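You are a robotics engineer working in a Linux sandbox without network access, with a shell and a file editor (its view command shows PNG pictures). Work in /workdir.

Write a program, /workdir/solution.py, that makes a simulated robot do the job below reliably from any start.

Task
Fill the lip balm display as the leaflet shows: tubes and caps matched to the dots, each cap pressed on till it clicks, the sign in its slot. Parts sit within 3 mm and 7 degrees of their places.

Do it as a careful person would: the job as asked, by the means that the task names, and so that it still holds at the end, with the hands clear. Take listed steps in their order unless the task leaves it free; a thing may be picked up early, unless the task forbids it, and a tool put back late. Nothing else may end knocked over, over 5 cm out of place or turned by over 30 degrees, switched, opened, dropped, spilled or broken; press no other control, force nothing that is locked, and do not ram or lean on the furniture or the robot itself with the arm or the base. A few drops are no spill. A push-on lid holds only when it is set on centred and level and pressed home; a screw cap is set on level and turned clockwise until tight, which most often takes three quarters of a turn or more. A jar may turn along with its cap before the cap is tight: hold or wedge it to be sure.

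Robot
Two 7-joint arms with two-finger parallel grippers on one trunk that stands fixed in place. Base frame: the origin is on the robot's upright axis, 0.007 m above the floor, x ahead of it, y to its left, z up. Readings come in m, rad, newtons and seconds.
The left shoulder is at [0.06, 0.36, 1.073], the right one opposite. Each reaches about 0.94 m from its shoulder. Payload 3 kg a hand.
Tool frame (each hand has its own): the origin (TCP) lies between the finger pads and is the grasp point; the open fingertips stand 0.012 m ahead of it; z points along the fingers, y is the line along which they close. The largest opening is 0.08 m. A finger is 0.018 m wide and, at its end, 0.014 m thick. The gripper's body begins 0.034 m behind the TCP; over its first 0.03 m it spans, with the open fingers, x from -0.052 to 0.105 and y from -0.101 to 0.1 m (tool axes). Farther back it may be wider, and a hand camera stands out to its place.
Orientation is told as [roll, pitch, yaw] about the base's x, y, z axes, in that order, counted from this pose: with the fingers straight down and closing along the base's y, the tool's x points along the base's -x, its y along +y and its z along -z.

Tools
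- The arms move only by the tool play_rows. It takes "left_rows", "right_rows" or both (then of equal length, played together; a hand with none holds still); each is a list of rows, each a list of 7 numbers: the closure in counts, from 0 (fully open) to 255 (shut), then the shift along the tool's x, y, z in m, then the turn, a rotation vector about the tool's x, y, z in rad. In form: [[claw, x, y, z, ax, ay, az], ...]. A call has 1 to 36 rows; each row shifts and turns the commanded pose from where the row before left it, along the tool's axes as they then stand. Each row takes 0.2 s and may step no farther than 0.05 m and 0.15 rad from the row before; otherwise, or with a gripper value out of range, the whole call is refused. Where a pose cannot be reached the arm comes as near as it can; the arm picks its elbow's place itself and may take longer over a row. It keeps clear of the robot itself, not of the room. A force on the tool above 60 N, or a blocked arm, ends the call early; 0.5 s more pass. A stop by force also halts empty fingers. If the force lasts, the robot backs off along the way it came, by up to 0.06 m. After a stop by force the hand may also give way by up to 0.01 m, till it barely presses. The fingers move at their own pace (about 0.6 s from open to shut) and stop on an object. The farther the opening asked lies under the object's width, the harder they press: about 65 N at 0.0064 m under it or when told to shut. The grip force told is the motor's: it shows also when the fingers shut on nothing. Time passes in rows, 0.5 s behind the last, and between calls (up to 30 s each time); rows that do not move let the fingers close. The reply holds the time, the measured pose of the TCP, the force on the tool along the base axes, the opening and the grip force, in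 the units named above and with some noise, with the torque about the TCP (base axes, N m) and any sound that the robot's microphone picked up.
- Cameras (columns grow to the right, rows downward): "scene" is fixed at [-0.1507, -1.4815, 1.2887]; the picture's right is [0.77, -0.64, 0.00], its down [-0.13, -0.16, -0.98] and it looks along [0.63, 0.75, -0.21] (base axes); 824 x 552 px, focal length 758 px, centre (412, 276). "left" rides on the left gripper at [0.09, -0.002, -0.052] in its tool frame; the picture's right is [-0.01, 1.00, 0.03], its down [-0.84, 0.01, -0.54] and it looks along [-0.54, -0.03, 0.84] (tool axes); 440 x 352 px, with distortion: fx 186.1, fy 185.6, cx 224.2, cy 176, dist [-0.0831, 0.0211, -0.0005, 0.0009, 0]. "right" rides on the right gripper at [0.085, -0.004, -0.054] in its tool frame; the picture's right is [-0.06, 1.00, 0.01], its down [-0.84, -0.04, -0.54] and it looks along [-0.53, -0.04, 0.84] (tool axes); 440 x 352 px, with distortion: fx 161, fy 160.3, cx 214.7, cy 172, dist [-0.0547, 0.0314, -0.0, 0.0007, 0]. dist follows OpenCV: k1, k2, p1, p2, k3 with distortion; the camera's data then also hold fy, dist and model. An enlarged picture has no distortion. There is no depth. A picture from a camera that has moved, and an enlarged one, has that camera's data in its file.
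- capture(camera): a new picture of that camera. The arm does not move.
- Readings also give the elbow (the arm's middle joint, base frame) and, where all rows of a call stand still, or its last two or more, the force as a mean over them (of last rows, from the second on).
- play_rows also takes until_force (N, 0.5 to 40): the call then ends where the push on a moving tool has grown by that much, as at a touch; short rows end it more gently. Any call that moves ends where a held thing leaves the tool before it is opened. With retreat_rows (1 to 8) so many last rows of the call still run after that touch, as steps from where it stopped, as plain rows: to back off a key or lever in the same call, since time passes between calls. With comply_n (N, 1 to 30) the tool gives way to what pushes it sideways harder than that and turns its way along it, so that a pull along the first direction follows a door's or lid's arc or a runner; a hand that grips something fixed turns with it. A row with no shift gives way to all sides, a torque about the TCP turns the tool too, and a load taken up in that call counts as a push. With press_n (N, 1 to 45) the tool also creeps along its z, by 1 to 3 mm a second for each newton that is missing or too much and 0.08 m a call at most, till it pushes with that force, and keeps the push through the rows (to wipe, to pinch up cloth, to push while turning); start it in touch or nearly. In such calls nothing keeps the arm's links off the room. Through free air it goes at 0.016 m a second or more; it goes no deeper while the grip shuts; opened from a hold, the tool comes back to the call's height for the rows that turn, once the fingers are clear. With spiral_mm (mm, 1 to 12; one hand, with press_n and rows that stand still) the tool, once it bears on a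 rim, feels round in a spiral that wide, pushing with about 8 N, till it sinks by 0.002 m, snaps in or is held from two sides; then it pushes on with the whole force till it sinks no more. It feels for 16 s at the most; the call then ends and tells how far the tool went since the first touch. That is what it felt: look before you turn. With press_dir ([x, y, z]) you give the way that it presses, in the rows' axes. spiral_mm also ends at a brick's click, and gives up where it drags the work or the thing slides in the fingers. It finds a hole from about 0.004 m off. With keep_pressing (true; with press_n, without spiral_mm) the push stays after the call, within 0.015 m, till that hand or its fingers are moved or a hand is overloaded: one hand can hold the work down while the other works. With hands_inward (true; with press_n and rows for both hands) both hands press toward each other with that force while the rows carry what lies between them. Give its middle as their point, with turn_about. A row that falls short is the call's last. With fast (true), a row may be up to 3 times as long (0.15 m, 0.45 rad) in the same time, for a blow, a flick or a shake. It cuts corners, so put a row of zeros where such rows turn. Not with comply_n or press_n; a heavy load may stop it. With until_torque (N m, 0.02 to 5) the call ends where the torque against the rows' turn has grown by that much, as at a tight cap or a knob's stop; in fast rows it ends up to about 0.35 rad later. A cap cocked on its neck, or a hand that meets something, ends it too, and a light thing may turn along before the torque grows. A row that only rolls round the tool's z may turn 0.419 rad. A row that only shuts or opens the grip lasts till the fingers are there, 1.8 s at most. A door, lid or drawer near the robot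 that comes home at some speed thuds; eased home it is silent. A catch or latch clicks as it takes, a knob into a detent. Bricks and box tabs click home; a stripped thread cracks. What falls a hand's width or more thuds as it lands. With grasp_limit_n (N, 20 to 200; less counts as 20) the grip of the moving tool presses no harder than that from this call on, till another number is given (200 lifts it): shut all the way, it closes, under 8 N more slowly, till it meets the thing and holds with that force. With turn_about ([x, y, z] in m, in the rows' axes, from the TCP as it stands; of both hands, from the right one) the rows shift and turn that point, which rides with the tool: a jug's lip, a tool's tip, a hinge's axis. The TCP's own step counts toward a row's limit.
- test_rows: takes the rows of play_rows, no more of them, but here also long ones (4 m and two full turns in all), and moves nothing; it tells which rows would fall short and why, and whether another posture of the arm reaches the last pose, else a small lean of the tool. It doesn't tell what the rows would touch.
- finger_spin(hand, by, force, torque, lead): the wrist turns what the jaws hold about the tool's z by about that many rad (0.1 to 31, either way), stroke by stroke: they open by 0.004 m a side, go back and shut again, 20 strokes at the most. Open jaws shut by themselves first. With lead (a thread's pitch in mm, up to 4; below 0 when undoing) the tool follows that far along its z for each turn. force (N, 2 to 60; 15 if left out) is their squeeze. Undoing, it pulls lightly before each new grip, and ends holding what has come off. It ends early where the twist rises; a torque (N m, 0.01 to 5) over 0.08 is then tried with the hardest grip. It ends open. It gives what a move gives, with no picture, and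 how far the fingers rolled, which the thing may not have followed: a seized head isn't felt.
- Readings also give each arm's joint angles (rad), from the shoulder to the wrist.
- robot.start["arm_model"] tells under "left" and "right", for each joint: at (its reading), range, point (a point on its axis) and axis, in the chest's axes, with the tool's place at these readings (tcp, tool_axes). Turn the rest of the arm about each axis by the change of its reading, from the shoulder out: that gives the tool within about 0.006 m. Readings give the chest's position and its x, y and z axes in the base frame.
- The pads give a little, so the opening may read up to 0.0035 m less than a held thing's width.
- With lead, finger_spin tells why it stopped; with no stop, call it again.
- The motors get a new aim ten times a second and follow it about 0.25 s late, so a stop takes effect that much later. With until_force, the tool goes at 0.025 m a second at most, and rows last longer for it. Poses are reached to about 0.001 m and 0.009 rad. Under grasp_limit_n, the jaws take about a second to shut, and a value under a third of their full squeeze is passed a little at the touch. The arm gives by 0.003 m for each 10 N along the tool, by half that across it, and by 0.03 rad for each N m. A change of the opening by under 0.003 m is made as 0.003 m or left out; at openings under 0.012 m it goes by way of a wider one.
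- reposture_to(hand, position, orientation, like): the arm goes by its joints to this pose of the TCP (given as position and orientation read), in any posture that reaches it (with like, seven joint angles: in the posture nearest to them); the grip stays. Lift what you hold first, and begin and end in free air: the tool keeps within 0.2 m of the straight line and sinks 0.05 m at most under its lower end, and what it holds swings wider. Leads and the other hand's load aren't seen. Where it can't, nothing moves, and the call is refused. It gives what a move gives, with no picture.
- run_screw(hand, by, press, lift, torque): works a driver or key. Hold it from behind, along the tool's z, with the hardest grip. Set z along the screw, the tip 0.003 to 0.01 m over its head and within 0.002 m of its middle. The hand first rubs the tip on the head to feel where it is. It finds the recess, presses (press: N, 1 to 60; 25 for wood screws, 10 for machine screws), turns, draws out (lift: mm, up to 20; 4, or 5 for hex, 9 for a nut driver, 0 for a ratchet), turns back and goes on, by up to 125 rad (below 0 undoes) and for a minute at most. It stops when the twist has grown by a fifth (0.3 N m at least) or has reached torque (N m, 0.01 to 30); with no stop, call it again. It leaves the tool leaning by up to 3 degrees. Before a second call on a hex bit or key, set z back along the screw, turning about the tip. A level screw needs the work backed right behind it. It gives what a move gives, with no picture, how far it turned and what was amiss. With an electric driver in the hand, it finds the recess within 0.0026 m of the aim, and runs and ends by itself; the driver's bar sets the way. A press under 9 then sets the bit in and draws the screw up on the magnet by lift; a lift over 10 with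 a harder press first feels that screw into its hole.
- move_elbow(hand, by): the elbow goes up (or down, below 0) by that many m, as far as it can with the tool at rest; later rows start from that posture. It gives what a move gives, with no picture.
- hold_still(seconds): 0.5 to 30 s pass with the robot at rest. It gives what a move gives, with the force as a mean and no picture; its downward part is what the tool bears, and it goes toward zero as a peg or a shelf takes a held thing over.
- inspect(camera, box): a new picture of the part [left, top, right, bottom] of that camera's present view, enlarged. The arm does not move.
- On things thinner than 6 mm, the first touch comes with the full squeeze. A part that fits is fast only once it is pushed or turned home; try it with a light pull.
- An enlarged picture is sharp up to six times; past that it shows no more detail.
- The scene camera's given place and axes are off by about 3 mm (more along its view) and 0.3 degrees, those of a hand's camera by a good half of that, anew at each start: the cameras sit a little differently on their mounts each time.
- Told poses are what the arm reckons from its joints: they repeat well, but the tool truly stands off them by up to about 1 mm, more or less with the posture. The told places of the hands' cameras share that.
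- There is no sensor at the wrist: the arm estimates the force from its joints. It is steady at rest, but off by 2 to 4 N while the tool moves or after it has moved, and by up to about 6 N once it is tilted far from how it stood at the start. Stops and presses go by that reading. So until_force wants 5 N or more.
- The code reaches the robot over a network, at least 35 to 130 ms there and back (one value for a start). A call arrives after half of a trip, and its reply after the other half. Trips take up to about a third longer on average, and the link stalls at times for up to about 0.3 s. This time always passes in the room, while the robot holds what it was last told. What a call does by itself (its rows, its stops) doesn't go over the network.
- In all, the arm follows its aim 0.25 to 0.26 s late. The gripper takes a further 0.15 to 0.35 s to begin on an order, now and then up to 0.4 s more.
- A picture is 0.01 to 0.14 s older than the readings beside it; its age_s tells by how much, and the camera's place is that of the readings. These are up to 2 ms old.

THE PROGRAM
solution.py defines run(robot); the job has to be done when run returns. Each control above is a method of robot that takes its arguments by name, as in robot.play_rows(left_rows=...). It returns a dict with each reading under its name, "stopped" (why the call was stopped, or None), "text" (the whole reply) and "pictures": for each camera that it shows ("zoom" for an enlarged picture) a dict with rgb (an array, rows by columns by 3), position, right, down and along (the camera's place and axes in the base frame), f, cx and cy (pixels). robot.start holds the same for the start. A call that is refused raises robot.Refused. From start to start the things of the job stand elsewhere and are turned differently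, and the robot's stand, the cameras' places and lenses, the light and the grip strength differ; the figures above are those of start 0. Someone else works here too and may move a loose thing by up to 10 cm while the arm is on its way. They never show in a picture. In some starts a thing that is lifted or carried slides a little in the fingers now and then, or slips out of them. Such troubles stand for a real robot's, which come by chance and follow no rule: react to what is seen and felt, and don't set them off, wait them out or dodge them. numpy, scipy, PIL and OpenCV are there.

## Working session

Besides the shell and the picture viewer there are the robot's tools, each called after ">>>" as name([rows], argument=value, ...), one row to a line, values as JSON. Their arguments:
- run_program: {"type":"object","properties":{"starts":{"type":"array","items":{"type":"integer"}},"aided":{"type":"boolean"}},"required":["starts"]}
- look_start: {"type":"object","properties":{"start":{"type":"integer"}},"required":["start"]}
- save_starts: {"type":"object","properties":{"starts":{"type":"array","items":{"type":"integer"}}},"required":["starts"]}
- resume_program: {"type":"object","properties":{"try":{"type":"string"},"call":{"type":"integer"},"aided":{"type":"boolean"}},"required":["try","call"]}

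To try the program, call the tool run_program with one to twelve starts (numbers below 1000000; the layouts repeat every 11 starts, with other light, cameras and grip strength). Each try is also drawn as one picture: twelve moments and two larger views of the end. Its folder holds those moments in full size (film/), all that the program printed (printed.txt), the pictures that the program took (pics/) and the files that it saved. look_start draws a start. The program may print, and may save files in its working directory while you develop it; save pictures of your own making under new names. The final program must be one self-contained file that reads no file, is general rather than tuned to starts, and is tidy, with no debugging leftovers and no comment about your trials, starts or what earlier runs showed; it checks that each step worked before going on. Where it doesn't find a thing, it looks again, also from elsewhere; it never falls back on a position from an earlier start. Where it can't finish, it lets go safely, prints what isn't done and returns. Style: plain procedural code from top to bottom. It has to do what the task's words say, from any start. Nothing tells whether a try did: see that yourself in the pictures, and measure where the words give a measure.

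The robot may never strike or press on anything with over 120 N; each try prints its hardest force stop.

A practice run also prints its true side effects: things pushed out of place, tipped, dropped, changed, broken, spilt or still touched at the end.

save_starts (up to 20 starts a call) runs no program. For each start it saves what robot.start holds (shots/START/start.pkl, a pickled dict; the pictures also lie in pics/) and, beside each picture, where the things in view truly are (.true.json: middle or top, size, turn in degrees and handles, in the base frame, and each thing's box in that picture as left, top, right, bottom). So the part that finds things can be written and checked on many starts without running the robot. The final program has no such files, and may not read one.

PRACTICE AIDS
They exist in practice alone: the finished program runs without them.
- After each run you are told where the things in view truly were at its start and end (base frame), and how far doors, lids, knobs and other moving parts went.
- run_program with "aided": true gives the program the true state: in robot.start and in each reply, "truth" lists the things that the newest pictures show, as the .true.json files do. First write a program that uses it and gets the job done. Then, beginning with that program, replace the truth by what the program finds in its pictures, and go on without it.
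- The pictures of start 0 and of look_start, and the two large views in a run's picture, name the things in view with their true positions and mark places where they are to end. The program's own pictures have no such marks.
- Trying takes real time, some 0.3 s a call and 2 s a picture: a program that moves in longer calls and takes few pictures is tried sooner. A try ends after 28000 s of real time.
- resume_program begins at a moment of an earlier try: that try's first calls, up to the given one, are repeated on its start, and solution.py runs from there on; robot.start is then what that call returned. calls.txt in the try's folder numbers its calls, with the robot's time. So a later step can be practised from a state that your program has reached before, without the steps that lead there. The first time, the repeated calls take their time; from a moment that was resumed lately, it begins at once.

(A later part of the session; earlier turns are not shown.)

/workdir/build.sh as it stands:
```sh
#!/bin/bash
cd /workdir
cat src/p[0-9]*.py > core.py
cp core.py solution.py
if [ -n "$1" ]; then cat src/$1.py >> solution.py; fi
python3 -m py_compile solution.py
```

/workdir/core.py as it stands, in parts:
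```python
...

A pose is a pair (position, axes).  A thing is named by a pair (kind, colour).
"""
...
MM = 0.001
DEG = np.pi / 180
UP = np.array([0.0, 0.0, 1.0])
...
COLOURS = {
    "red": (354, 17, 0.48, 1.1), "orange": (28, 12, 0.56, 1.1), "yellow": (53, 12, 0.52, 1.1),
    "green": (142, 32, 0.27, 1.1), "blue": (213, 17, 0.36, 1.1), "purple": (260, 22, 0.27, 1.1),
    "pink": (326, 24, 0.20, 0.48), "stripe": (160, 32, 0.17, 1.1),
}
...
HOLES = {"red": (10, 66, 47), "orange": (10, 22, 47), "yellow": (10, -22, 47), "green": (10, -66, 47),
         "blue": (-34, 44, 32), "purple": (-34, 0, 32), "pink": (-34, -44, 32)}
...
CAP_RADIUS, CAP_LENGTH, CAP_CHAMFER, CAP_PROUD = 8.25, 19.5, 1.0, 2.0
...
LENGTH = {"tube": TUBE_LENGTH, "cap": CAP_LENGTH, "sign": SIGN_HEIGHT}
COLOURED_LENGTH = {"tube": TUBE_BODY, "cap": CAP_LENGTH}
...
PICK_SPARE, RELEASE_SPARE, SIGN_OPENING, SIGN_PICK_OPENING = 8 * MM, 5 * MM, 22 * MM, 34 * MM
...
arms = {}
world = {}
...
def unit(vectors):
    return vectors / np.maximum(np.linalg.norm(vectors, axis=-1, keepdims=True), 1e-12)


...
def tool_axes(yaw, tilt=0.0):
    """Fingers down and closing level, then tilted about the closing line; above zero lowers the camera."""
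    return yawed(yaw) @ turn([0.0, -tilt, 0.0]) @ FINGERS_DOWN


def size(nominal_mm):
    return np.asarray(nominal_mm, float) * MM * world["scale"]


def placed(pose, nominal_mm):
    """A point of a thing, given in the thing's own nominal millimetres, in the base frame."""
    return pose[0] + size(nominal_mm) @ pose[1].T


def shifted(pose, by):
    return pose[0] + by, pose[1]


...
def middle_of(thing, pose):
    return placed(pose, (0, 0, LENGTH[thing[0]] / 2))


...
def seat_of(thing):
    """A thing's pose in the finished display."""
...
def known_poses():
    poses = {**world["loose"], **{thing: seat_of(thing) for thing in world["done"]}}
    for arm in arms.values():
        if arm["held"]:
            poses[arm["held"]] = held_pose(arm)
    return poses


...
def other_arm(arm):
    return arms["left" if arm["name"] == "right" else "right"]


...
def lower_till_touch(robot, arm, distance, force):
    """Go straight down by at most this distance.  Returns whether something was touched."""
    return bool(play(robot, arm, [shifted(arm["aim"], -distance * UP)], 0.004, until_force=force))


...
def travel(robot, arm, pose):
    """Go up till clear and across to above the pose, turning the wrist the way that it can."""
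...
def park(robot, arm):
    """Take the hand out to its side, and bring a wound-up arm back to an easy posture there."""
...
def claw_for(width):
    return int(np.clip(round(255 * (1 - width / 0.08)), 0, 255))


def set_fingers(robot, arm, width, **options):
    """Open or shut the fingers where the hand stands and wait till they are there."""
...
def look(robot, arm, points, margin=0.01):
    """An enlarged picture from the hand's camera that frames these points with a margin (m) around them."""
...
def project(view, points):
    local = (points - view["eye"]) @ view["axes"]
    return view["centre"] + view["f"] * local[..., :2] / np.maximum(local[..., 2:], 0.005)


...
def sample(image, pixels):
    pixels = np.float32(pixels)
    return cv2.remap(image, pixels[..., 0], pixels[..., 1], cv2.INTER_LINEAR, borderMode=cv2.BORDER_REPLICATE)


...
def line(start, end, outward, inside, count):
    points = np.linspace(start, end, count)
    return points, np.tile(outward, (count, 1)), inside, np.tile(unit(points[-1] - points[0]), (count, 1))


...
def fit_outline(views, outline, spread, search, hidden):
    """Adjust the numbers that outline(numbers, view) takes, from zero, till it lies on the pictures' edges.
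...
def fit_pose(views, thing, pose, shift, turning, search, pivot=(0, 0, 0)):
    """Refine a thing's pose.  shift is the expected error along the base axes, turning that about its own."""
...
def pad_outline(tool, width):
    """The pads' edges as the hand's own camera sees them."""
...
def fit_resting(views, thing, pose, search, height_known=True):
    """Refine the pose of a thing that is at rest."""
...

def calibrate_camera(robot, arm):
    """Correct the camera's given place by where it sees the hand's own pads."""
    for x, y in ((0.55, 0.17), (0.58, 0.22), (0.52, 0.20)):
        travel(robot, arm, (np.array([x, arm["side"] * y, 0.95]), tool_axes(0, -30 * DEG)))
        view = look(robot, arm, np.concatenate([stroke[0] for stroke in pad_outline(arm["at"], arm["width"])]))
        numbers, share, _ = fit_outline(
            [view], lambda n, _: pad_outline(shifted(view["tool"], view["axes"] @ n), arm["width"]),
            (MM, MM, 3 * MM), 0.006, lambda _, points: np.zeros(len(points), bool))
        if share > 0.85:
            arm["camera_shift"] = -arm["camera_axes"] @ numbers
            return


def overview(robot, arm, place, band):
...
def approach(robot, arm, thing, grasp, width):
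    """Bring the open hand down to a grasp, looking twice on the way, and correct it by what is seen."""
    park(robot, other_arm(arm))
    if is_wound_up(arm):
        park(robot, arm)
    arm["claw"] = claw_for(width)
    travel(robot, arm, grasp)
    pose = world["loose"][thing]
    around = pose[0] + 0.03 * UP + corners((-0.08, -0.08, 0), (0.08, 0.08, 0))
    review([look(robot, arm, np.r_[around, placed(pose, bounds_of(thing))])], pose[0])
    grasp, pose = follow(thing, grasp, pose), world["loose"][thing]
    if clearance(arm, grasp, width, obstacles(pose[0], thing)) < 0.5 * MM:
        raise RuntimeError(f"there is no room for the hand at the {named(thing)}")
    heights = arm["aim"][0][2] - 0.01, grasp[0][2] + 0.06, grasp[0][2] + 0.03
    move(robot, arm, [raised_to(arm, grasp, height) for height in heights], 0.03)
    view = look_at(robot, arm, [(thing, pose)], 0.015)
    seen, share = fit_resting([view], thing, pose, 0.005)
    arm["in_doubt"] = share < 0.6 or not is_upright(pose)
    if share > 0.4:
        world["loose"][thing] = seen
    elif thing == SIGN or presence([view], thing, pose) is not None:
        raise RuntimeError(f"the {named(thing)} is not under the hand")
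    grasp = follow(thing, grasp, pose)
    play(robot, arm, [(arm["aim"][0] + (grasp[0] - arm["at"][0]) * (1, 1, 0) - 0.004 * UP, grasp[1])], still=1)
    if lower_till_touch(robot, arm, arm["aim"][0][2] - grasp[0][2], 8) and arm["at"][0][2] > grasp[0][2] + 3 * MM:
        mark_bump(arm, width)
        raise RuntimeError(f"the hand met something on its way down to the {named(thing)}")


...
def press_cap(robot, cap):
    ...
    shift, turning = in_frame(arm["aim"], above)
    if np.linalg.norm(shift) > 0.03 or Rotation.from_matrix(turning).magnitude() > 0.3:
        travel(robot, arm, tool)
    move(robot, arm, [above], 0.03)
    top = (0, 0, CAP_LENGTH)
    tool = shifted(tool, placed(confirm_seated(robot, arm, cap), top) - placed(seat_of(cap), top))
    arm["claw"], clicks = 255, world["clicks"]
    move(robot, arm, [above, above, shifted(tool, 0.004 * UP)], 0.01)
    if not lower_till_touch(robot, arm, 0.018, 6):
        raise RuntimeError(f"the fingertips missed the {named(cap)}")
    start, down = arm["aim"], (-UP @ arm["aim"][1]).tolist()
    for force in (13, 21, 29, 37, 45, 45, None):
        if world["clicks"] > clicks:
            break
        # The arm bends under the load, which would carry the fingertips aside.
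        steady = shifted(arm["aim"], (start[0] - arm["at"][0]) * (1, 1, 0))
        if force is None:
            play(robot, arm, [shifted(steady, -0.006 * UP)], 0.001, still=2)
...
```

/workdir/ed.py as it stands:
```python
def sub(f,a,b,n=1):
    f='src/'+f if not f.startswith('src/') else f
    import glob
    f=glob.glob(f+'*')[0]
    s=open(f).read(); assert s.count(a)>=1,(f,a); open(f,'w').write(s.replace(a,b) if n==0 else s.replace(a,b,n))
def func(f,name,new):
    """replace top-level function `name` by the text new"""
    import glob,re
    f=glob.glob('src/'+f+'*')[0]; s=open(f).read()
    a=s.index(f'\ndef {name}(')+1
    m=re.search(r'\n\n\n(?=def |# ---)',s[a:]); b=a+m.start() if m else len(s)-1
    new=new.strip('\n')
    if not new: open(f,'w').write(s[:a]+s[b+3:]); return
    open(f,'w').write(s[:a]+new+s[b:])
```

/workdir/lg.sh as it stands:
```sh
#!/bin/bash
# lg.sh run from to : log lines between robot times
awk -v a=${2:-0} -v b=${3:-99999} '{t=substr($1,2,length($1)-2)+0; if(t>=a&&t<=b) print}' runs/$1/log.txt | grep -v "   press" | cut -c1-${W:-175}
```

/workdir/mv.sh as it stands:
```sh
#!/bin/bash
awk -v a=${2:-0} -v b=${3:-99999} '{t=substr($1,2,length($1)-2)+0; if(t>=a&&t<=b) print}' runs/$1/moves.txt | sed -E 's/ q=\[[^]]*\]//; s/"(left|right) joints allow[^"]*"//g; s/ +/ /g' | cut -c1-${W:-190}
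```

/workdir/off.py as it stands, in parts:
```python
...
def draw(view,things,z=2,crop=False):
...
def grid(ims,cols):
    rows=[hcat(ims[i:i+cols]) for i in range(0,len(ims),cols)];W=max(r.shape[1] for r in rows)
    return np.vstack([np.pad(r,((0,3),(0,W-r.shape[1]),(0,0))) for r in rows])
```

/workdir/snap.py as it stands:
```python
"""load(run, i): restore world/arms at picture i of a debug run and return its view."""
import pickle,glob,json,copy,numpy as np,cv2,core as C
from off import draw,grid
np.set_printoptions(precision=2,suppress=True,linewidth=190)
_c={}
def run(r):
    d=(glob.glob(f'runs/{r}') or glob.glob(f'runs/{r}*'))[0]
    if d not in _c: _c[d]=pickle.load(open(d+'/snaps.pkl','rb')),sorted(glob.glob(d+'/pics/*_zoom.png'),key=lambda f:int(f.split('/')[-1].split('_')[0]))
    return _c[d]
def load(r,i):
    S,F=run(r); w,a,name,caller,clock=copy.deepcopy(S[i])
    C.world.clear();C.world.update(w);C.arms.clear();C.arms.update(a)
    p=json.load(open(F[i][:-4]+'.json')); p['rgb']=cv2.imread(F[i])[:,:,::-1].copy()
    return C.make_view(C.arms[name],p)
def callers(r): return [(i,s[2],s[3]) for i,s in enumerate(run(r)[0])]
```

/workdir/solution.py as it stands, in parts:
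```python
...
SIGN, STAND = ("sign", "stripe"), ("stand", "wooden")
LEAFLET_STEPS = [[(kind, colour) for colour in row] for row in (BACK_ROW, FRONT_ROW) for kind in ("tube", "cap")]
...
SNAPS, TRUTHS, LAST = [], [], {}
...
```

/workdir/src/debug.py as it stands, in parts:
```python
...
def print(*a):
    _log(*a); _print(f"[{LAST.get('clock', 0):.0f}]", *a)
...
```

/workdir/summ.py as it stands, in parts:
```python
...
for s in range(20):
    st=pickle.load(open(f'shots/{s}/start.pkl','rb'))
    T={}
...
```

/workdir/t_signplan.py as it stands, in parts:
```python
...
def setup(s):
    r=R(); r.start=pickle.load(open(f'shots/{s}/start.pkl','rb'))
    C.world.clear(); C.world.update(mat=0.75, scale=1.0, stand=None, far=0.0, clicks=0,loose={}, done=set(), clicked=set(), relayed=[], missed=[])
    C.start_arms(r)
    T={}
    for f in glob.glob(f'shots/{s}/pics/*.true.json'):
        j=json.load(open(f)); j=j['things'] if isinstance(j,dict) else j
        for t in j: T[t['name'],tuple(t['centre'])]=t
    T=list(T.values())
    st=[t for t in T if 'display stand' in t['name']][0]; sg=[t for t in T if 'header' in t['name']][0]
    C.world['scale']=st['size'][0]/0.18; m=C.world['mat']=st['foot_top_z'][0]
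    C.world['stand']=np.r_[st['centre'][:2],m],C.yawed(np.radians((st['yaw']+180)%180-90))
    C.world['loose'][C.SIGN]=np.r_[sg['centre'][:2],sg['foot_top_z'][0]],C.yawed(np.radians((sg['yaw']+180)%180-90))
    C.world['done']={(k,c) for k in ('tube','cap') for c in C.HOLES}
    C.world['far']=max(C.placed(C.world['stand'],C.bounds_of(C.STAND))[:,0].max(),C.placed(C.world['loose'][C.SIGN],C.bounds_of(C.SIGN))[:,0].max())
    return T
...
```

```bash
cd /workdir; ./lg.sh 028_start45 325 430 | grep -v find_ | cut -c1-180; echo; ./lg.sh 028_start46 378 490 | cut -c1-180
```

```text
[326] take #66 ('cap', 'yellow') w=14.7 in_hand=[ 2.23  0.   16.37] ang=-9.8
[330] measure_in_hand #67 True in_hand=[ 2.26 -1.3  15.89] ang=-9.8 err=[-1.21 -7.51  1.95] true tilt=0 mine=0.1
[332] measure_in_hand #69 True in_hand=[ 2.59 -1.65 15.61] ang=-9.8 err=[-0.81 -7.77  2.47] true tilt=0 mine=0.2
[335] line_up #69 off=[-0.06  0.16  4.66] vs seat=[ 0.02 -0.56  0.62] right p=[790.8 -67.6 867.6] spin=70 tilt=10 stretch=0.677
[337] push_in #69 True off=[  0.89   0.38 -13.3 ] F=[ 2.5 -0.2  3.9]
[340] plan_press #69 ('cap', 'yellow') cost=0.3 right p=[796.69 -65.24 864.36] spin=30 tilt=5 stretch=0.688
[345] Trouble: the yellow cap is not seen in its place
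[354] calibrate_camera #71 right [-4.98  1.8   2.57]
[367] survey #83 mat=0.7597 k=0.9429 stand=[785.45 -37.61 758.58] -8.1 loose=8 lying=[] errors=[(('sign', 'stripe'), 4.2), (('cap', 'pink'), 3.0)]
[367] plan_press #83 ('cap', 'yellow') cost=4.4 right p=[796.11 -57.02 862.25] spin=30 tilt=5 stretch=0.691
[381] confirm_seated #84 ('cap', 'yellow') [ 0.26 -1.35  1.77] [ 0.08 -0.7 ]
[384] Trouble: the fingertips missed the yellow cap
[404] survey #96 mat=0.7597 k=0.9429 stand=[785.53 -37.43 758.4 ] -7.9 loose=8 lying=[] errors=[(('sign', 'stripe'), 4.3)]
[404] plan_press #96 ('cap', 'yellow') cost=4.4 right p=[796.26 -56.82 862.06] spin=30 tilt=5 stretch=0.691
[417] confirm_seated #97 ('cap', 'yellow') [ 0.36 -1.48  1.77] [ 0.16 -0.79]

[379] push_in #70 True off=[  0.1   -0.65 -20.18] F=[-1.2 -0.3  0.9]
[382] confirm_seated #71 ('tube', 'purple') [0.03 0.01 0.35] [0.22 0.24]
[382] plan_part #71 ('tube', 'pink') seat cost=4.4 left p=[839.    97.3  800.61] spin=-60 tilt=40 stretch=0.664
[389] Trouble: the pink tube is not under the hand
[410] find_things #85 0.74 views=12
[410] find_clutter #85 0
[410] survey #85 mat=0.7498 k=0.9934 stand=[780.48 -65.31 749.64] 3.7 loose=5 lying=[] errors=[]
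[410] plan_part #85 ('tube', 'pink') seat cost=4.4 left p=[838.93  97.1  801.11] spin=-60 tilt=40 stretch=0.664
[422] Trouble: the pink cap is no longer where it was
[442] find_things #98 0.74 views=12
[442] find_clutter #98 0
[442] survey #98 mat=0.7498 k=0.9934 stand=[780.44 -65.45 749.53] 3.7 loose=5 lying=[] errors=[]
[442] plan_part #98 ('tube', 'pink') seat cost=4.4 left p=[838.92  97.   801.12] spin=-60 tilt=40 stretch=0.664
[455] Trouble: the pink cap is no longer where it was
[476] find_things #111 0.74 views=12
[476] find_clutter #111 0
[476] survey #111 mat=0.7498 k=0.9934 stand=[780.72 -65.46 749.59] 3.7 loose=5 lying=[] errors=[]
[476] plan_part #111 ('tube', 'pink') seat cost=4.4 left p=[839.1   97.05 801.05] spin=-60 tilt=40 stretch=0.664
```

```bash
cd /workdir && ./lg.sh 028_start41 488 640 | cut -c1-190;  ./lg.sh 028_start45 130 172 | cut -c1-180
```

```text
[489] press_cap #82 ('cap', 'blue') ok
[489] plan_part #82 ('cap', 'purple') seat cost=1.5 right p=[ 823.2  -169.76  755.71] spin=40 tilt=20 stretch=0.657
[502] take #84 ('cap', 'purple') w=14.6 in_hand=[ 4.9  -0.   15.42] ang=-20.0
[504]    REPLY ['stopped in row 7 (right hand): the held thing left the tool; the commanded pose is now the measured one']
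[504] Trouble: the purple cap is no longer between the fingers
[520] find_things #96 0.81 views=12
[520] find_clutter #96 0
[520] survey #96 mat=0.7391 k=0.9250 stand=[803.46  75.57 740.11] 20.9 loose=3 lying=[('cap', 'purple')] errors=[]
[520] plan_part #96 ('cap', 'purple') seat cost=inf None
[520] plan_part #96 ('cap', 'purple') mat cost=16.9 right p=[ 832.   -127.59  756.38] spin=40 tilt=25 stretch=0.665
[542] take #98 ('cap', 'purple') w=14.4 in_hand=[14.85  0.    3.61] ang=-114.8
[544]    REPLY ['stopped in row 3 (right hand): the held thing left the tool; the commanded pose is now the measured one']
[544] Trouble: the purple cap is no longer between the fingers
[560] find_things #110 0.81 views=12
[560] find_clutter #110 0
[560] survey #110 mat=0.7391 k=0.9250 stand=[803.32  75.55 740.29] 20.9 loose=3 lying=[('cap', 'purple')] errors=[]
[560] plan_part #110 ('cap', 'purple') seat cost=inf None
[560] plan_part #110 ('cap', 'purple') mat cost=23.9 right p=[ 839.67 -121.52  757.86] spin=210 tilt=45 stretch=0.650
[588] take #112 ('cap', 'purple') w=14.4 in_hand=[ 2.69 -0.    0.98] ang=-135.3
[594] carry_over #112 [680.    -8.47 752.41] axis=[ 0.    0.94 -0.34] right p=[680.    -6.47 755.95] spin=90 tilt=25 stretch=0.604
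[600] set_down #112 [680.3   -9.01 752.41]
[614] find_things #124 0.84 views=12
[614] find_clutter #124 0
[614] survey #124 mat=0.7391 k=0.9250 stand=[803.37  75.66 740.31] 20.9 loose=3 lying=[('cap', 'purple')] errors=[]
[614] plan_part #124 ('cap', 'purple') seat cost=23.1 left p=[678.4    2.92 760.93] spin=-90 tilt=27 stretch=0.580
[614] plan_part #124 ('cap', 'purple') mat cost=34.6 right p=[679.88  -2.43 754.21] spin=2 tilt=1 stretch=0.638
[639] take #126 ('cap', 'purple') w=14.4 in_hand=[-7.69  0.   17.9 ] ang=64.8
[132] confirm_seated #30 ('tube', 'yellow') [-0.3   0.17 -0.09] [-0.13 -0.38]
[132] plan_part #30 ('tube', 'green') seat cost=4.0 left p=[810.69 130.2  806.91] spin=-50 tilt=30 stretch=0.631
[142] Trouble: the green tube is not under the hand
[154] calibrate_camera #35 right [0. 0. 0.]
[167] find_things #47 0.76 views=12
[167] find_clutter #47 7
[167] survey #47 mat=0.7597 k=0.9429 stand=[783.78 -37.59 758.4 ] -8.6 loose=12 lying=[] errors=[(('sign', 'stripe'), 8.5), (('tube', 'green'), 3.2), (('cap', 'red'), 6.7), ((
[167] plan_part #47 ('tube', 'green') seat cost=3.7 left p=[813.63 134.9  808.43] spin=-40 tilt=30 stretch=0.626
```

```bash
cd /workdir && ./mv.sh 028_start45 378 388 | sed "s/, 'head pan[^']*'//" ; ./lg.sh 028_start45 0 30; python3 - <<'EOF'
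import snap,cv2,numpy as np,core as C
from snap import *
r='028_start45'
ims=[]
for i,a,c in callers(r):
    if 'calibrate' in c and a=='right':
        v=load(r,i); arm=C.arms[a]
        n,s,k=C.fit_outline([v], lambda n,_: C.pad_outline(C.shifted(v["tool"], v["axes"] @ n), arm["width"]),(.001,.001,.003), 0.006, lambda _, p: np.zeros(len(p), bool))
        print(i,n*1e3,s,k)
        im=np.clip(255*(v['rgb']/255)**0.6,0,255).astype(np.uint8)[:,:,::-1].copy()
        for p in C.project(v,np.concatenate([x[0] for x in C.pad_outline(C.shifted(v["tool"], v["axes"] @ n), arm["width"])])): cv2.circle(im,tuple(int(round(x)) for x in p),1,(0,0,255),-1)
        ims.append(im[100:260])
r='028_start46'
for i in (73,86):
    v=load(r,i); ims.append(draw(v,{t:p for t,p in C.world['loose'].items() if t[1]=='pink'},z=1))
cv2.imwrite('v/a.png',grid(ims[:3]+ims[-3:],3))
EOF
```

```text
[379.1] travel>travel>move r at=[796. -57. 924.5] miss=[-0.11 0.02 -0.22] [-0.3 0.2 0.4] F=[-0.7 0.4 1.9] T=[0.02 0.05 0.03] w=80.1 g=0.1 []
[380.6] press_cap>move r at=[796.2 -58. 891.9] miss=[ 0.09 -0.98 -0.35] [-0.3 0.2 0.5] F=[0.8 0.5 1.1] T=[-0.01 0.25 0.07] w=80.1 g=0.0 []
[382.7] press_cap>move r at=[796.5 -57.8 868. ] miss=[ 0.11 0.79 -0.02] [-0.3 0.3 0.4] F=[ 0.1 -1.4 0.7] T=[0.41 0.08 0.14] w=59.2 g=0.0 []
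[384.4] press_cap>lower_till_touch r at=[796.5 -57.7 850.5] miss=[0. 0.1 0.5] [0. 0.2 0.4] F=[ 1. -0.9 2.2] T=[0.13 0.18 0.06] w=35.0 g=0.0 []
[2] calibrate_camera #0 left [ 0.45  0.82 -1.67]
[10] calibrate_camera #3 right [0. 0. 0.]
[22] find_things #15 0.72 views=12
[22] find_clutter #15 5
[22] survey #15 mat=0.7597 k=0.9429 stand=[784.34 -37.58 758.09] -8.4 loose=15 lying=[] errors=[(('sign', 'stripe'), 8.8), (('tube', 'orange'), 4.2), (('tube', 'green'), 3.5),
[22] plan_part #15 ('tube', 'red') seat cost=0.4 left p=[791.24 173.87 803.6 ] spin=-50 tilt=15 stretch=0.632
1 [-0.29 -1.93 -3.85] 0.5961538461538461 31
2 [-0.25 -1.91 -3.77] 0.5961538461538461 31
3 [-0.31 -1.96 -3.89] 0.5961538461538461 31
33 [-1.56 -2.14 -4.79] 0.8269230769230769 43
34 [-1.55 -2.11 -4.74] 0.7884615384615384 41
35 [-1.55 -2.13 -4.76] 0.8269230769230769 43
71 [-1.5  -2.4  -5.16] 0.9615384615384616 50
```

View /workdir/v/a.png

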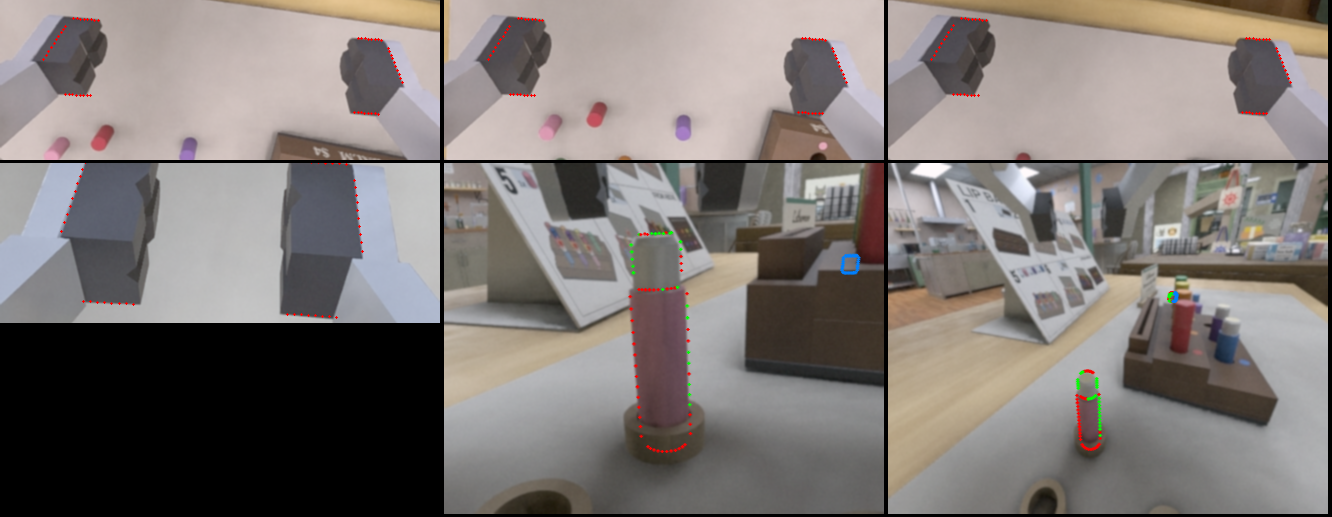

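```bash
cd /workdir && python3 - <<'EOF'
from ed import *
func('p5','calibrate_camera','''
def calibrate_camera(robot, arm):
    """Correct the camera's given place by where it sees the hand's own pads."""
    arm["claw"], fits = 0, []
    for x, y in ((0.55, 0.17), (0.58, 0.22), (0.52, 0.20)):
        travel(robot, arm, (np.array([x, arm["side"] * y, 0.95]), tool_axes(0, -30 * DEG)))
        view = look(robot, arm, np.concatenate([stroke[0] for stroke in pad_outline(arm["at"], arm["width"])]))
        fits += [fit_pads(view, np.multiply(start, MM)) for start in product((0, -2, 2), (0,), (0, -4, 4))]
        shift, share = max(fits, key=lambda each: each[1])
        if share > 0.7:
            arm["camera_shift"] = -arm["camera_axes"] @ shift
            return
''')
sub('p5','''def calibrate_camera(robot, arm):''','''def fit_pads(view, start):
    """How far, along the camera's axes, the hand's pads are seen from their places, and the share that fits."""
    def outline(numbers, _):
        return pad_outline(shifted(view["tool"], view["axes"] @ (start + numbers)), view["arm"]["width"])

    numbers, share, _ = fit_outline([view], outline, (MM, MM, 3 * MM), 0.006,
                                    lambda _, points: np.zeros(len(points), bool))
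    return start + numbers, share


def calibrate_camera(robot, arm):''')
sub('p7','''    park(robot, other_arm(arm))
    above = shifted(tool, 0.03 * UP)
''','''    park(robot, other_arm(arm))
    arm["claw"], above = claw_for(size(2 * CAP_RADIUS) + RELEASE_SPARE), shifted(tool, 0.03 * UP)
''')
sub('p7','''    if not lower_till_touch(robot, arm, 0.018, 6):
        raise RuntimeError(f"the fingertips missed''','''    if arm["width"] > 3 * MM:
        set_fingers(robot, arm, 0.0)
    if not lower_till_touch(robot, arm, 0.018, 6):
        raise RuntimeError(f"the fingertips missed''')
EOF
./build.sh; cat > t_cal.py <<'EOF'
import snap,cv2,numpy as np,core as C,glob
from snap import *
from itertools import product
out=[]
for d in sorted(glob.glob('runs/02[278]_start*')):
    r=d[5:]
    for i,a,c in callers(r)[:3]:
        if 'calibrate' in c:
            v=load(r,i)
            fits=[C.fit_pads(v,np.multiply(s,.001)) for s in product((0,-2,2),(0,),(0,-4,4))]
            b=max(fits,key=lambda e:e[1]); out.append(b[1])
            if b[1]<0.93 or np.abs(b[0]-fits[0][0]).max()>0.0003: print(r,a,fits[0][0]*1e3,round(fits[0][1],2),b[0]*1e3,round(b[1],2))
print(len(out),min(out))
v=load('028_start46',73); p=C.world['loose']['tube','pink']
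px=C.project(v,C.placed(p,np.array([(0,0,z) for z in (15,25,35,45)])))
for dx in (-22,-15,0,15,22): print(C.sample(v['hsv'],(px+(dx,0))[None])[0].round(2).tolist())
print(C.arms['left']['white'])
EOF
python3 t_cal.py
```

```text
022_start28 left [-0.31 -1.6   1.52] 0.88 [-0.31 -1.6   1.52] 0.88
028_start45 right [-0.29 -1.93 -3.85] 0.6 [-1.52 -2.77 -6.2 ] 1.0
028_start45 right [-0.25 -1.91 -3.77] 0.6 [-1.49 -2.9  -6.03] 0.87
57 0.8653846153846154
[[342.2099914550781, 0.3100000023841858, 72.5999984741211], [336.7300109863281, 0.33000001311302185, 76.2300033569336], [338.0299987792969, 0.33000001311302185, 84.43000030517578], [338.3399963378906, 0.3400000035762787, 89.08999633789062]]
[[343.79998779296875, 0.3400000035762787, 70.58000183105469], [338.94000244140625, 0.33000001311302185, 72.5199966430664], [338.0, 0.3400000035762787, 75.27999877929688], [338.9800109863281, 0.3199999928474426, 79.31999969482422]]
[[349.1499938964844, 0.3400000035762787, 65.9800033569336], [348.1000061035156, 0.3499999940395355, 71.94000244140625], [348.7200012207031, 0.3499999940395355, 74.54000091552734], [350.17999267578125, 0.3400000035762787, 80.12000274658203]]
[[356.7699890136719, 0.3499999940395355, 59.380001068115234], [357.1300048828125, 0.3700000047683716, 72.43000030517578], [356.6700134277344, 0.3700000047683716, 77.4800033569336], [202.97000122070312, 0.36000001430511475, 81.26000213623047]]
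[[356.9599914550781, 0.3700000047683716, 69.6500015258789], [356.3299865722656, 0.3700000047683716, 74.81999969482422], [357.67999267578125, 0.3499999940395355, 80.33000183105469], [359.67999267578125, 0.36000001430511475, 82.98999786376953]]
[0.96 1.02 1.02]
```

```bash
cd /workdir && cat > t_hue.py <<'EOF'
import snap,cv2,numpy as np,core as C,glob,collections,pickle
from snap import *
H=collections.defaultdict(list)
for d in sorted(glob.glob('runs/02[278]_start*')):
    r=d[5:]
    for i,a,c in callers(r):
        if c.startswith(('approach>look_at','confirm_seated')):
            v=load(r,i)
            poses=C.known_poses(); poses.pop(C.SIGN,None)
            t=min(poses,key=lambda t:np.linalg.norm(C.project(v,C.middle_of(t,poses[t]))-(220,176))); p=poses[t]
            L=C.COLOURED_LENGTH[t[0]]; side=C.unit(np.cross(p[1][:,2],v['eye']-p[0])); fr=np.cross(side,p[1][:,2])
            pts=np.array([C.placed(p,(0,0,L*z))+0.0075*(np.sin(u)*side+np.cos(u)*fr) for z in (.3,.5,.7,.85) for u in (-.9,-.5,0,.5,.9)])
            s=C.sample(v['hsv'],C.project(v,pts)[None])[0]
            h=(s[:,0]-C.COLOURS[t[1]][0]+180)%360-180
            H[t[1]].append((*np.percentile(h,[20,80]),*np.percentile(s[:,1],[20,80]),np.median(s[:,2])))
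            if c.startswith('confirm'):
                pts=C.placed(C.world['stand'],np.add(C.HOLES[t[1]],[(0,14,0),(0,-14,0),(14,0,0),(-12,12,0),(-12,-12,0)]))
                s=C.sample(v['hsv'],C.project(v,pts)[None])[0]; h=(s[:,0]+180)%360-180
                H['wood'].append((np.median(h),np.median(h),np.median(s[:,1]),np.median(s[:,1]),np.median(s[:,2])))
for k,x in H.items():
    x=np.array(x); print(k,C.COLOURS.get(k),len(x),'hue lo',np.percentile(x[:,0],[1,5]),'hi',np.percentile(x[:,1],[95,99]),'sat lo',np.percentile(x[:,2],[1,5]),'hi',np.percentile(x[:,3],[95,99]),'v',np.percentile(x[:,4],[1,50]))
EOF
python3 t_hue.py
```

```text
red (354, 17, 0.48, 1.1) 126 hue lo [-136.28  -10.48] hi [24.58 33.63] sat lo [0.03 0.16] hi [0.79 0.81] v [42.04 69.32]
wood None 392 hue lo [2.36 8.47] hi [28.04 29.88] sat lo [0.15 0.19] hi [0.55 0.61] v [23.08 41.06]
orange (28, 12, 0.56, 1.1) 118 hue lo [-164.51  -14.7 ] hi [107.8  117.25] sat lo [0.05 0.1 ] hi [0.91 0.96] v [44.67 87.05]
yellow (53, 12, 0.52, 1.1) 123 hue lo [-35.04 -29.32] hi [2.83 5.18] sat lo [0.08 0.35] hi [0.87 0.92] v [44.8  86.82]
green (142, 32, 0.27, 1.1) 132 hue lo [-121.88 -119.85] hi [ 73.94 117.62] sat lo [0.02 0.08] hi [0.59 0.62] v [34.08 66.61]
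blue (213, 17, 0.36, 1.1) 114 hue lo [-65.27  -5.14] hi [164.54 167.12] sat lo [0.06 0.32] hi [0.74 0.76] v [29.25 82.3 ]
purple (260, 22, 0.27, 1.1) 119 hue lo [-10.77  -7.3 ] hi [69.49 89.2 ] sat lo [0.12 0.18] hi [0.56 0.59] v [30.44 79.54]
pink (326, 24, 0.2, 0.48) 113 hue lo [-21.41 -10.94] hi [45.91 53.11] sat lo [0.19 0.24] hi [0.43 0.48] v [39.73 94.79]
```

```bash
cd /workdir && cat > t_pink.py <<'EOF'
import snap,cv2,numpy as np,core as C,glob,collections,pickle
from snap import *
opts=[(326,24,.2,.48),(330,28,.2,.48),(333,31,.2,.48),(333,31,.18,.48)]
R=collections.defaultdict(list); oth=collections.defaultdict(list)
for d in sorted(glob.glob('runs/02[278]_start*')):
    r=d[5:]
    for i,a,c in callers(r):
        if c.startswith(('approach>look_at','confirm_seated')):
            v=load(r,i)
            poses=C.known_poses(); poses.pop(C.SIGN,None)
            t=min(poses,key=lambda t:np.linalg.norm((C.placed(poses[t],(0,0,C.LENGTH[t[0]]))+(0,0,.02)-v['tool'][0]))); p=poses[t]
            if np.linalg.norm((p[0]-v['tool'][0])[:2])>0.03: continue
            def f():
                if c.startswith('app'): return C.fit_resting([v],t,p,0.005)[1]
                start = C.shifted(C.seat_of(t), (t[0] == "cap") * C.size(C.CAP_PROUD) * C.UP)
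                return C.fit_pose([v], t, start, (0.0006,0.0006,0.002), (0.02, 0.02, 0), 0.005)[1]
            if t[1]!='pink': oth[t[1],t[0],c[:7]].append(f()); continue
            s=[]
            for o in opts:
                C.COLOURS['pink']=o; v['maps']={}; s.append(f())
            R[t[0],c[:7]].append(s)
            if min(s)<0.55: print(r,i,t,c,np.array(s))
for k,x in R.items(): print(k,np.mean(x,0),np.min(x,0))
for k,x in sorted(oth.items()): print(k,np.sort(x)[:4],np.mean(x).round(2))
EOF
python3 t_pink.py
```

```text
022_start23 71 ('tube', 'pink') approach>look_at [0.46 0.82 0.82 0.82]
028_start37 105 ('cap', 'pink') confirm_seated>look_at [0.53 0.53 0.53 0.53]
028_start46 73 ('tube', 'pink') approach>look_at [0.39 0.58 0.63 0.63]
028_start46 113 ('tube', 'pink') approach>look_at [0.45 0.69 0.69 0.69]
('tube', 'approac') [0.78 0.84 0.84 0.85] [0.39 0.58 0.63 0.63]
('tube', 'confirm') [0.97 0.97 0.96 0.95] [0.83 0.88 0.8  0.76]
('cap', 'approac') [0.97 0.98 0.98 0.98] [0.82 0.87 0.87 0.87]
('cap', 'confirm') [0.7 0.7 0.7 0.7] [0.53 0.53 0.53 0.53]
('blue', 'cap', 'approac') [0.75 0.78 0.87 0.89] 0.97
('blue', 'cap', 'confirm') [0.5  0.53 0.53 0.53] 0.67
('blue', 'tube', 'approac') [0.8  0.82 0.82 0.85] 0.9
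('blue', 'tube', 'confirm') [0.82 0.86 0.88 0.94] 0.97
('green', 'cap', 'approac') [0.   0.   0.84 0.95] 0.91
('green', 'cap', 'confirm') [0.47 0.47 0.47 0.5 ] 0.66
('green', 'tube', 'approac') [0.24 0.69 0.7  0.7 ] 0.81
('green', 'tube', 'confirm') [0.75 0.76 0.82 0.88] 0.93
('orange', 'cap', 'approac') [0. 0. 0. 0.] 0.74
('orange', 'cap', 'confirm') [0.45 0.47 0.5  0.5 ] 0.65
('orange', 'tube', 'approac') [0.7  0.7  0.73 0.75] 0.88
('orange', 'tube', 'confirm') [0.88 0.9  0.92 0.94] 0.97
('purple', 'cap', 'approac') [0.   0.87 0.89 0.89] 0.94
('purple', 'cap', 'confirm') [0.47 0.53 0.55 0.58] 0.67
('purple', 'tube', 'approac') [0.63 0.69 0.72 0.73] 0.81
('purple', 'tube', 'confirm') [0.84 0.86 0.86 0.9 ] 0.97
('red', 'cap', 'approac') [0.   0.66 0.71 0.71] 0.92
('red', 'cap', 'confirm') [0.47 0.5  0.5  0.61] 0.69
('red', 'tube', 'approac') [0.72 0.72 0.73 0.73] 0.82
('red', 'tube', 'confirm') [0.94 0.94 0.96 0.98] 0.99
('yellow', 'cap', 'approac') [0.   0.92 0.95 0.95] 0.95
('yellow', 'cap', 'confirm') [0.   0.39 0.45 0.45] 0.63
('yellow', 'tube', 'approac') [0.75 0.8  0.82 0.82] 0.9
('yellow', 'tube', 'confirm') [0.82 0.82 0.88 0.9 ] 0.95
```

```bash
cd /workdir && python3 - <<'EOF'
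from ed import *
sub('p1','"pink": (326, 24, 0.20, 0.48)','"pink": (330, 28, 0.20, 0.48)')
EOF
./build.sh debug; ./mv.sh 028_start41 525 545 | sed "s/, 'head pan[^']*'//" | cut -c1-170; python3 - <<'EOF'
import pickle,snap,cv2,core as C
from snap import *
T=pickle.load(open('runs/028_start41/truths.pkl','rb'))
for i in (98,112): print([(t['centre'],t['tilt']) for t in T[i] if 'cap' in t['name'] and t['centre'][2]<0.78])
ims=[]
for i in (98,112):
    v=load('028_start41',i); ims.append(draw(v,{('cap','purple'):C.world['loose']['cap','purple']},z=1))
cv2.imwrite('v/a.png',grid(ims,2))
EOF
```

```text
[528.6] travel>travel>move l at=[ 600.2 430.8 1039. ] miss=[ 0.2 0.8 -1. ] [-0.3 0. -0.1] F=[-1.4 -0.7 0.8] T=[ 0.12 -0.54 0.14] w=79.9 g=0.1 []
[532.5] travel>travel>move r at=[ 831.9 -127.6 904.8] miss=[-0.1 -0.01 0.73] [ 0. -0. -0.2] F=[ 0.3 -0.9 0.6] T=[0.2 0.24 0.15] w=23.3 g=0.1 []
[534.6] pick_part>approach>move r at=[ 833. -128.7 785.7] miss=[ 0.14 0.4 -0.45] [ 0. -0. 0.1] F=[0.7 1.8 0.4] T=[-0.11 0.14 0.09] w=23.3 g=0.1 []
[535.7] work_on>pick_part>approach r at=[ 832.2 -128.7 781.8] miss=[-0.03 0.21 0.1 ] [ 0. -0. -0.2] F=[ 0.3 1.1 -1.4] T=[0.02 0.02 0.15] w=23.3 g=0.1 []
[537.6] pick_part>approach>lower_till_touch r at=[ 832.6 -128.7 756.6] miss=[0.37 0.21 0.28] [ 0. -0. -0.2] F=[0.6 0.7 1. ] T=[0.02 0.01 0.05] w=23.3 g=0.1 [, 'head pan, 
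[539.0] take>grip>set_fingers r at=[ 832.6 -128.7 756.6] miss=[0.37 0.21 0.28] [ 0. -0. -0.2] F=[0.6 0.6 0. ] T=[ 0.03 -0.03 -0.04] w=14.4 g=20.7 []
[540.2] take>grip>set_fingers r at=[ 832.6 -128.7 756.6] miss=[0.37 0.21 0.28] [ 0. -0. -0.2] F=[ 0.7 0.7 -0.1] T=[ 0.01 -0.03 -0.04] w=14.4 g=21.1 []
[542.3] take>move r at=[ 832.3 -128.9 786.2] miss=[ 0.07 0.01 -0.12] [ 0. -0. -0.2] F=[ 0.1 0.2 -0.7] T=[ 0.11 0.1 -0.05] w=14.4 g=21.8 []
[543.6] travel>travel>move r at=[ 832.3 -128.6 828.1] miss=[ 155.68 -128.64 -2.56] [ -0.6 11.8 -111.3] F=[ 0.2 0.2 -2. ] T=[-0.04 0.03 -0.04] w=0.0 g=15.4 [, 'head pan, t
[([0.831, -0.13, 0.747], 90), ([0.754, -0.133, 0.748], 0)]
[([0.844, -0.12, 0.748], 180), ([0.754, -0.133, 0.748], 0)]
```

View /workdir/v/a.png

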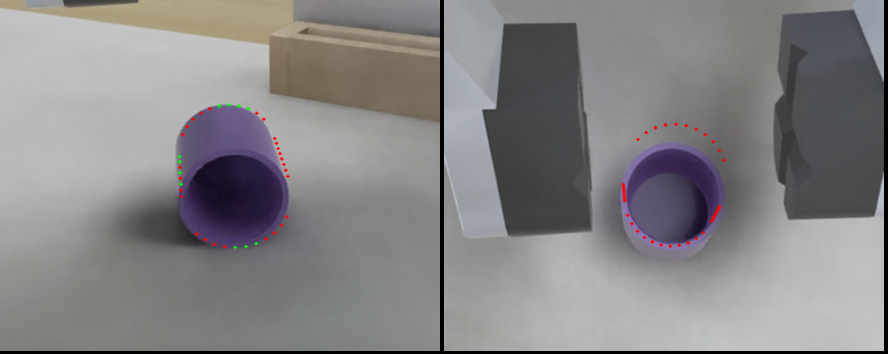

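```bash
cd /workdir; ls shots/0 shots/0/pics; python3 - <<'EOF'
import pickle,json,glob,numpy as np,cv2
from off import grid
ims=[]
for s in range(11):
    st=pickle.load(open(f'shots/{s}/start.pkl','rb'))
    T=json.load(open(glob.glob(f'shots/{s}/pics/*scene.true.json')[0]))
    T=T['things'] if isinstance(T,dict) else T
    if s==0: print([t['name'] for t in T]); print(T[0])
    T=[t for f in glob.glob(f'shots/{s}/pics/*.true.json') for t in (lambda x:x['things'] if isinstance(x,dict) else x)(json.load(open(f)))]
    sd=[t for t in T if 'stand' in t['name']][0]; z=sd['centre'][2]-sd['size'][2]/2-0.004
    X,Y=np.meshgrid(np.arange(1.1,0.3,-0.003),np.arange(0.65,-0.65,-0.003),indexing='ij')
    P=np.dstack([X,Y,np.full_like(X,z)]).reshape(-1,3); out=None
    for h in ('left','right'):
        p=st['pictures'][h]; R=np.array([p['right'],p['down'],p['along']]); L=(P-p['position'])@R.T
        K=np.array([[p['f'],0,p['cx']],[0,p['fy'],p['cy']],[0,0,1]])
        px=cv2.projectPoints(L,np.zeros(3),np.zeros(3),K,np.array(p['dist'],float))[0].reshape(*X.shape,2).astype(np.float32)
        im=cv2.remap(p['rgb'],px[...,0],px[...,1],cv2.INTER_LINEAR)
        out=im if out is None else np.where((Y<-0.06)[...,None],im,out)
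    out=np.clip(255*(out/255)**0.7,0,255).astype(np.uint8)[:,:,::-1].copy()
    for x in (0.5,0.6,0.7,0.8,0.9): cv2.line(out,(0,int((1.1-x)/0.003)),(12,int((1.1-x)/0.003)),(0,0,255)); cv2.putText(out,str(x),(12,int((1.1-x)/0.003)+4),0,0.35,(0,0,255)); cv2.line(out,(210,int((1.1-x)/0.003)),(222,int((1.1-x)/0.003)),(0,0,255))
    cv2.putText(out,str(s),(400,20),0,0.6,(0,255,255)); ims.append(out)
cv2.imwrite('v/a.png',grid(ims,3))
EOF
```

```text
shots/0:
pics
start.pkl

shots/0/pics:
000_left.json
000_left.png
000_left.true.json
000_right.json
000_right.png
000_right.true.json
000_scene.json
000_scene.png
000_scene.true.json
['lip balm display stand', 'open lip balm tube', 'open lip balm tube', 'open lip balm tube', 'open lip balm tube', 'open lip balm tube', 'open lip balm tube', 'open lip balm tube', 'header sign', 'lip balm cap', 'lip balm cap', 'lip balm cap', 'lip balm cap', 'lip balm cap', 'lip balm cap', 'lip balm cap']
{'name': 'lip balm display stand', 'centre': [0.767, -0.03, 0.771], 'size': [0.175, 0.117, 0.057], 'yaw': -112.0, 'tilt': 0, 'foot_top_z': [0.742, 0.8], 'box': [288, 317, 352, 364]}
```

View /workdir/v/a.png

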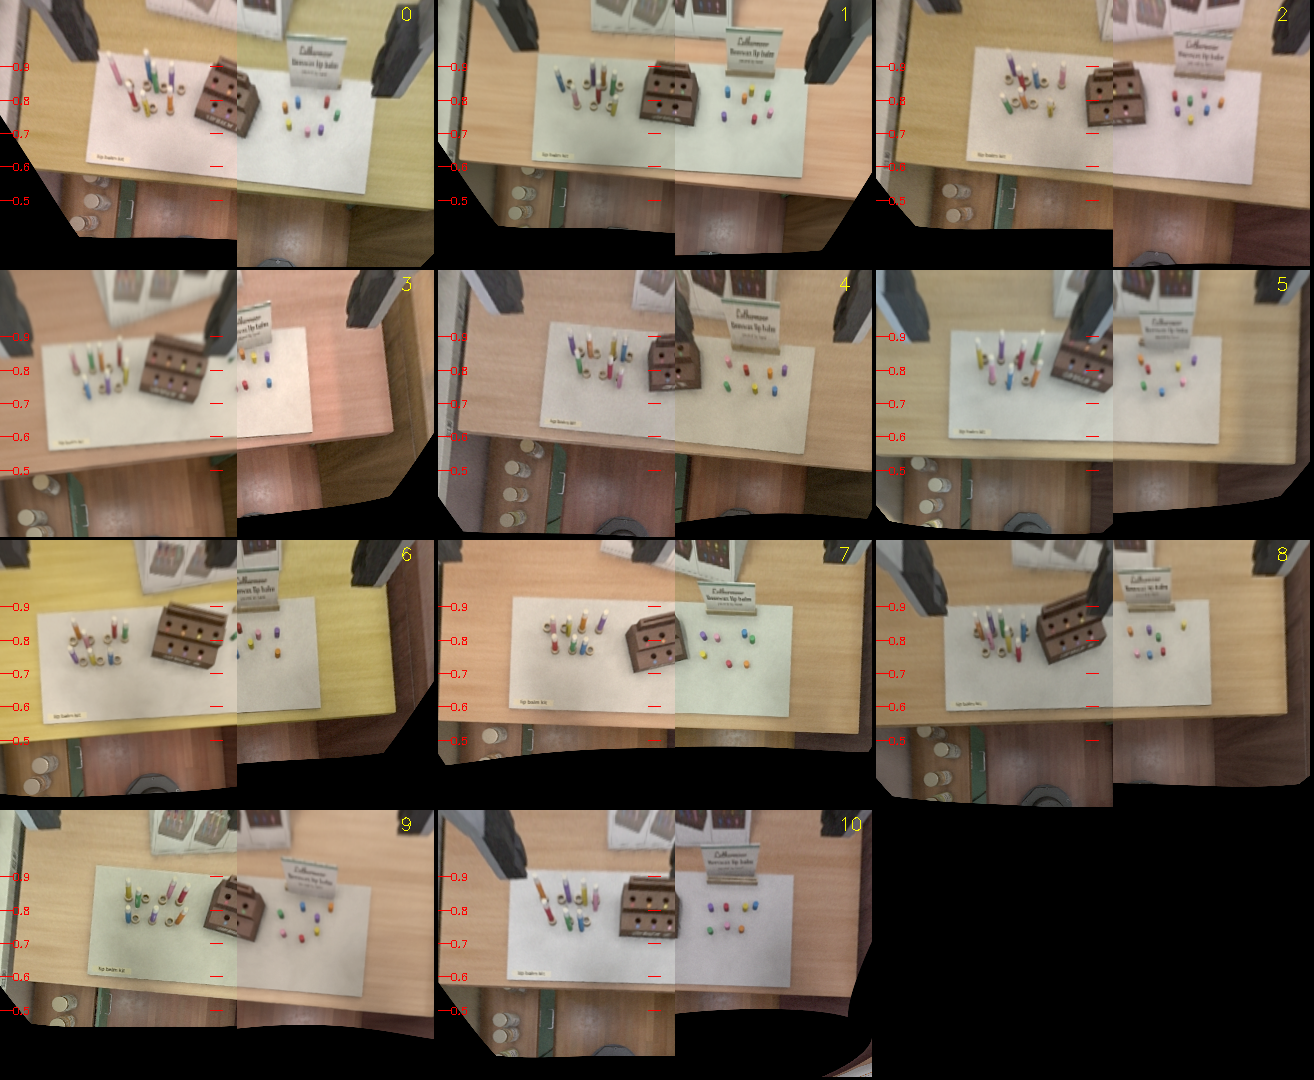

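```bash
cd /workdir && cat > src/signdrop.txt <<'EOF'
LEAFLET_STEPS[:] = [[SIGN]]
_pick_sign = pick_sign
def pick_sign(robot):
    _pick_sign(robot)
    if not LAST.get('sign_dropped'):
        LAST['drop'] = next(a['name'] for a in arms.values() if a['held']); LAST['sign_dropped'] = True
EOF
./build.sh debug; cat src/signdrop.txt >> solution.py; cat >> solution.py <<'EOF'
_unfinished = unfinished
def unfinished(): return [] if LAST.get('sign_dropped') and not any(a['held'] for a in arms.values()) else _unfinished()
LOOKOUTS = LOOKOUTS[:3]
EOF
```

```text
(no output)
```

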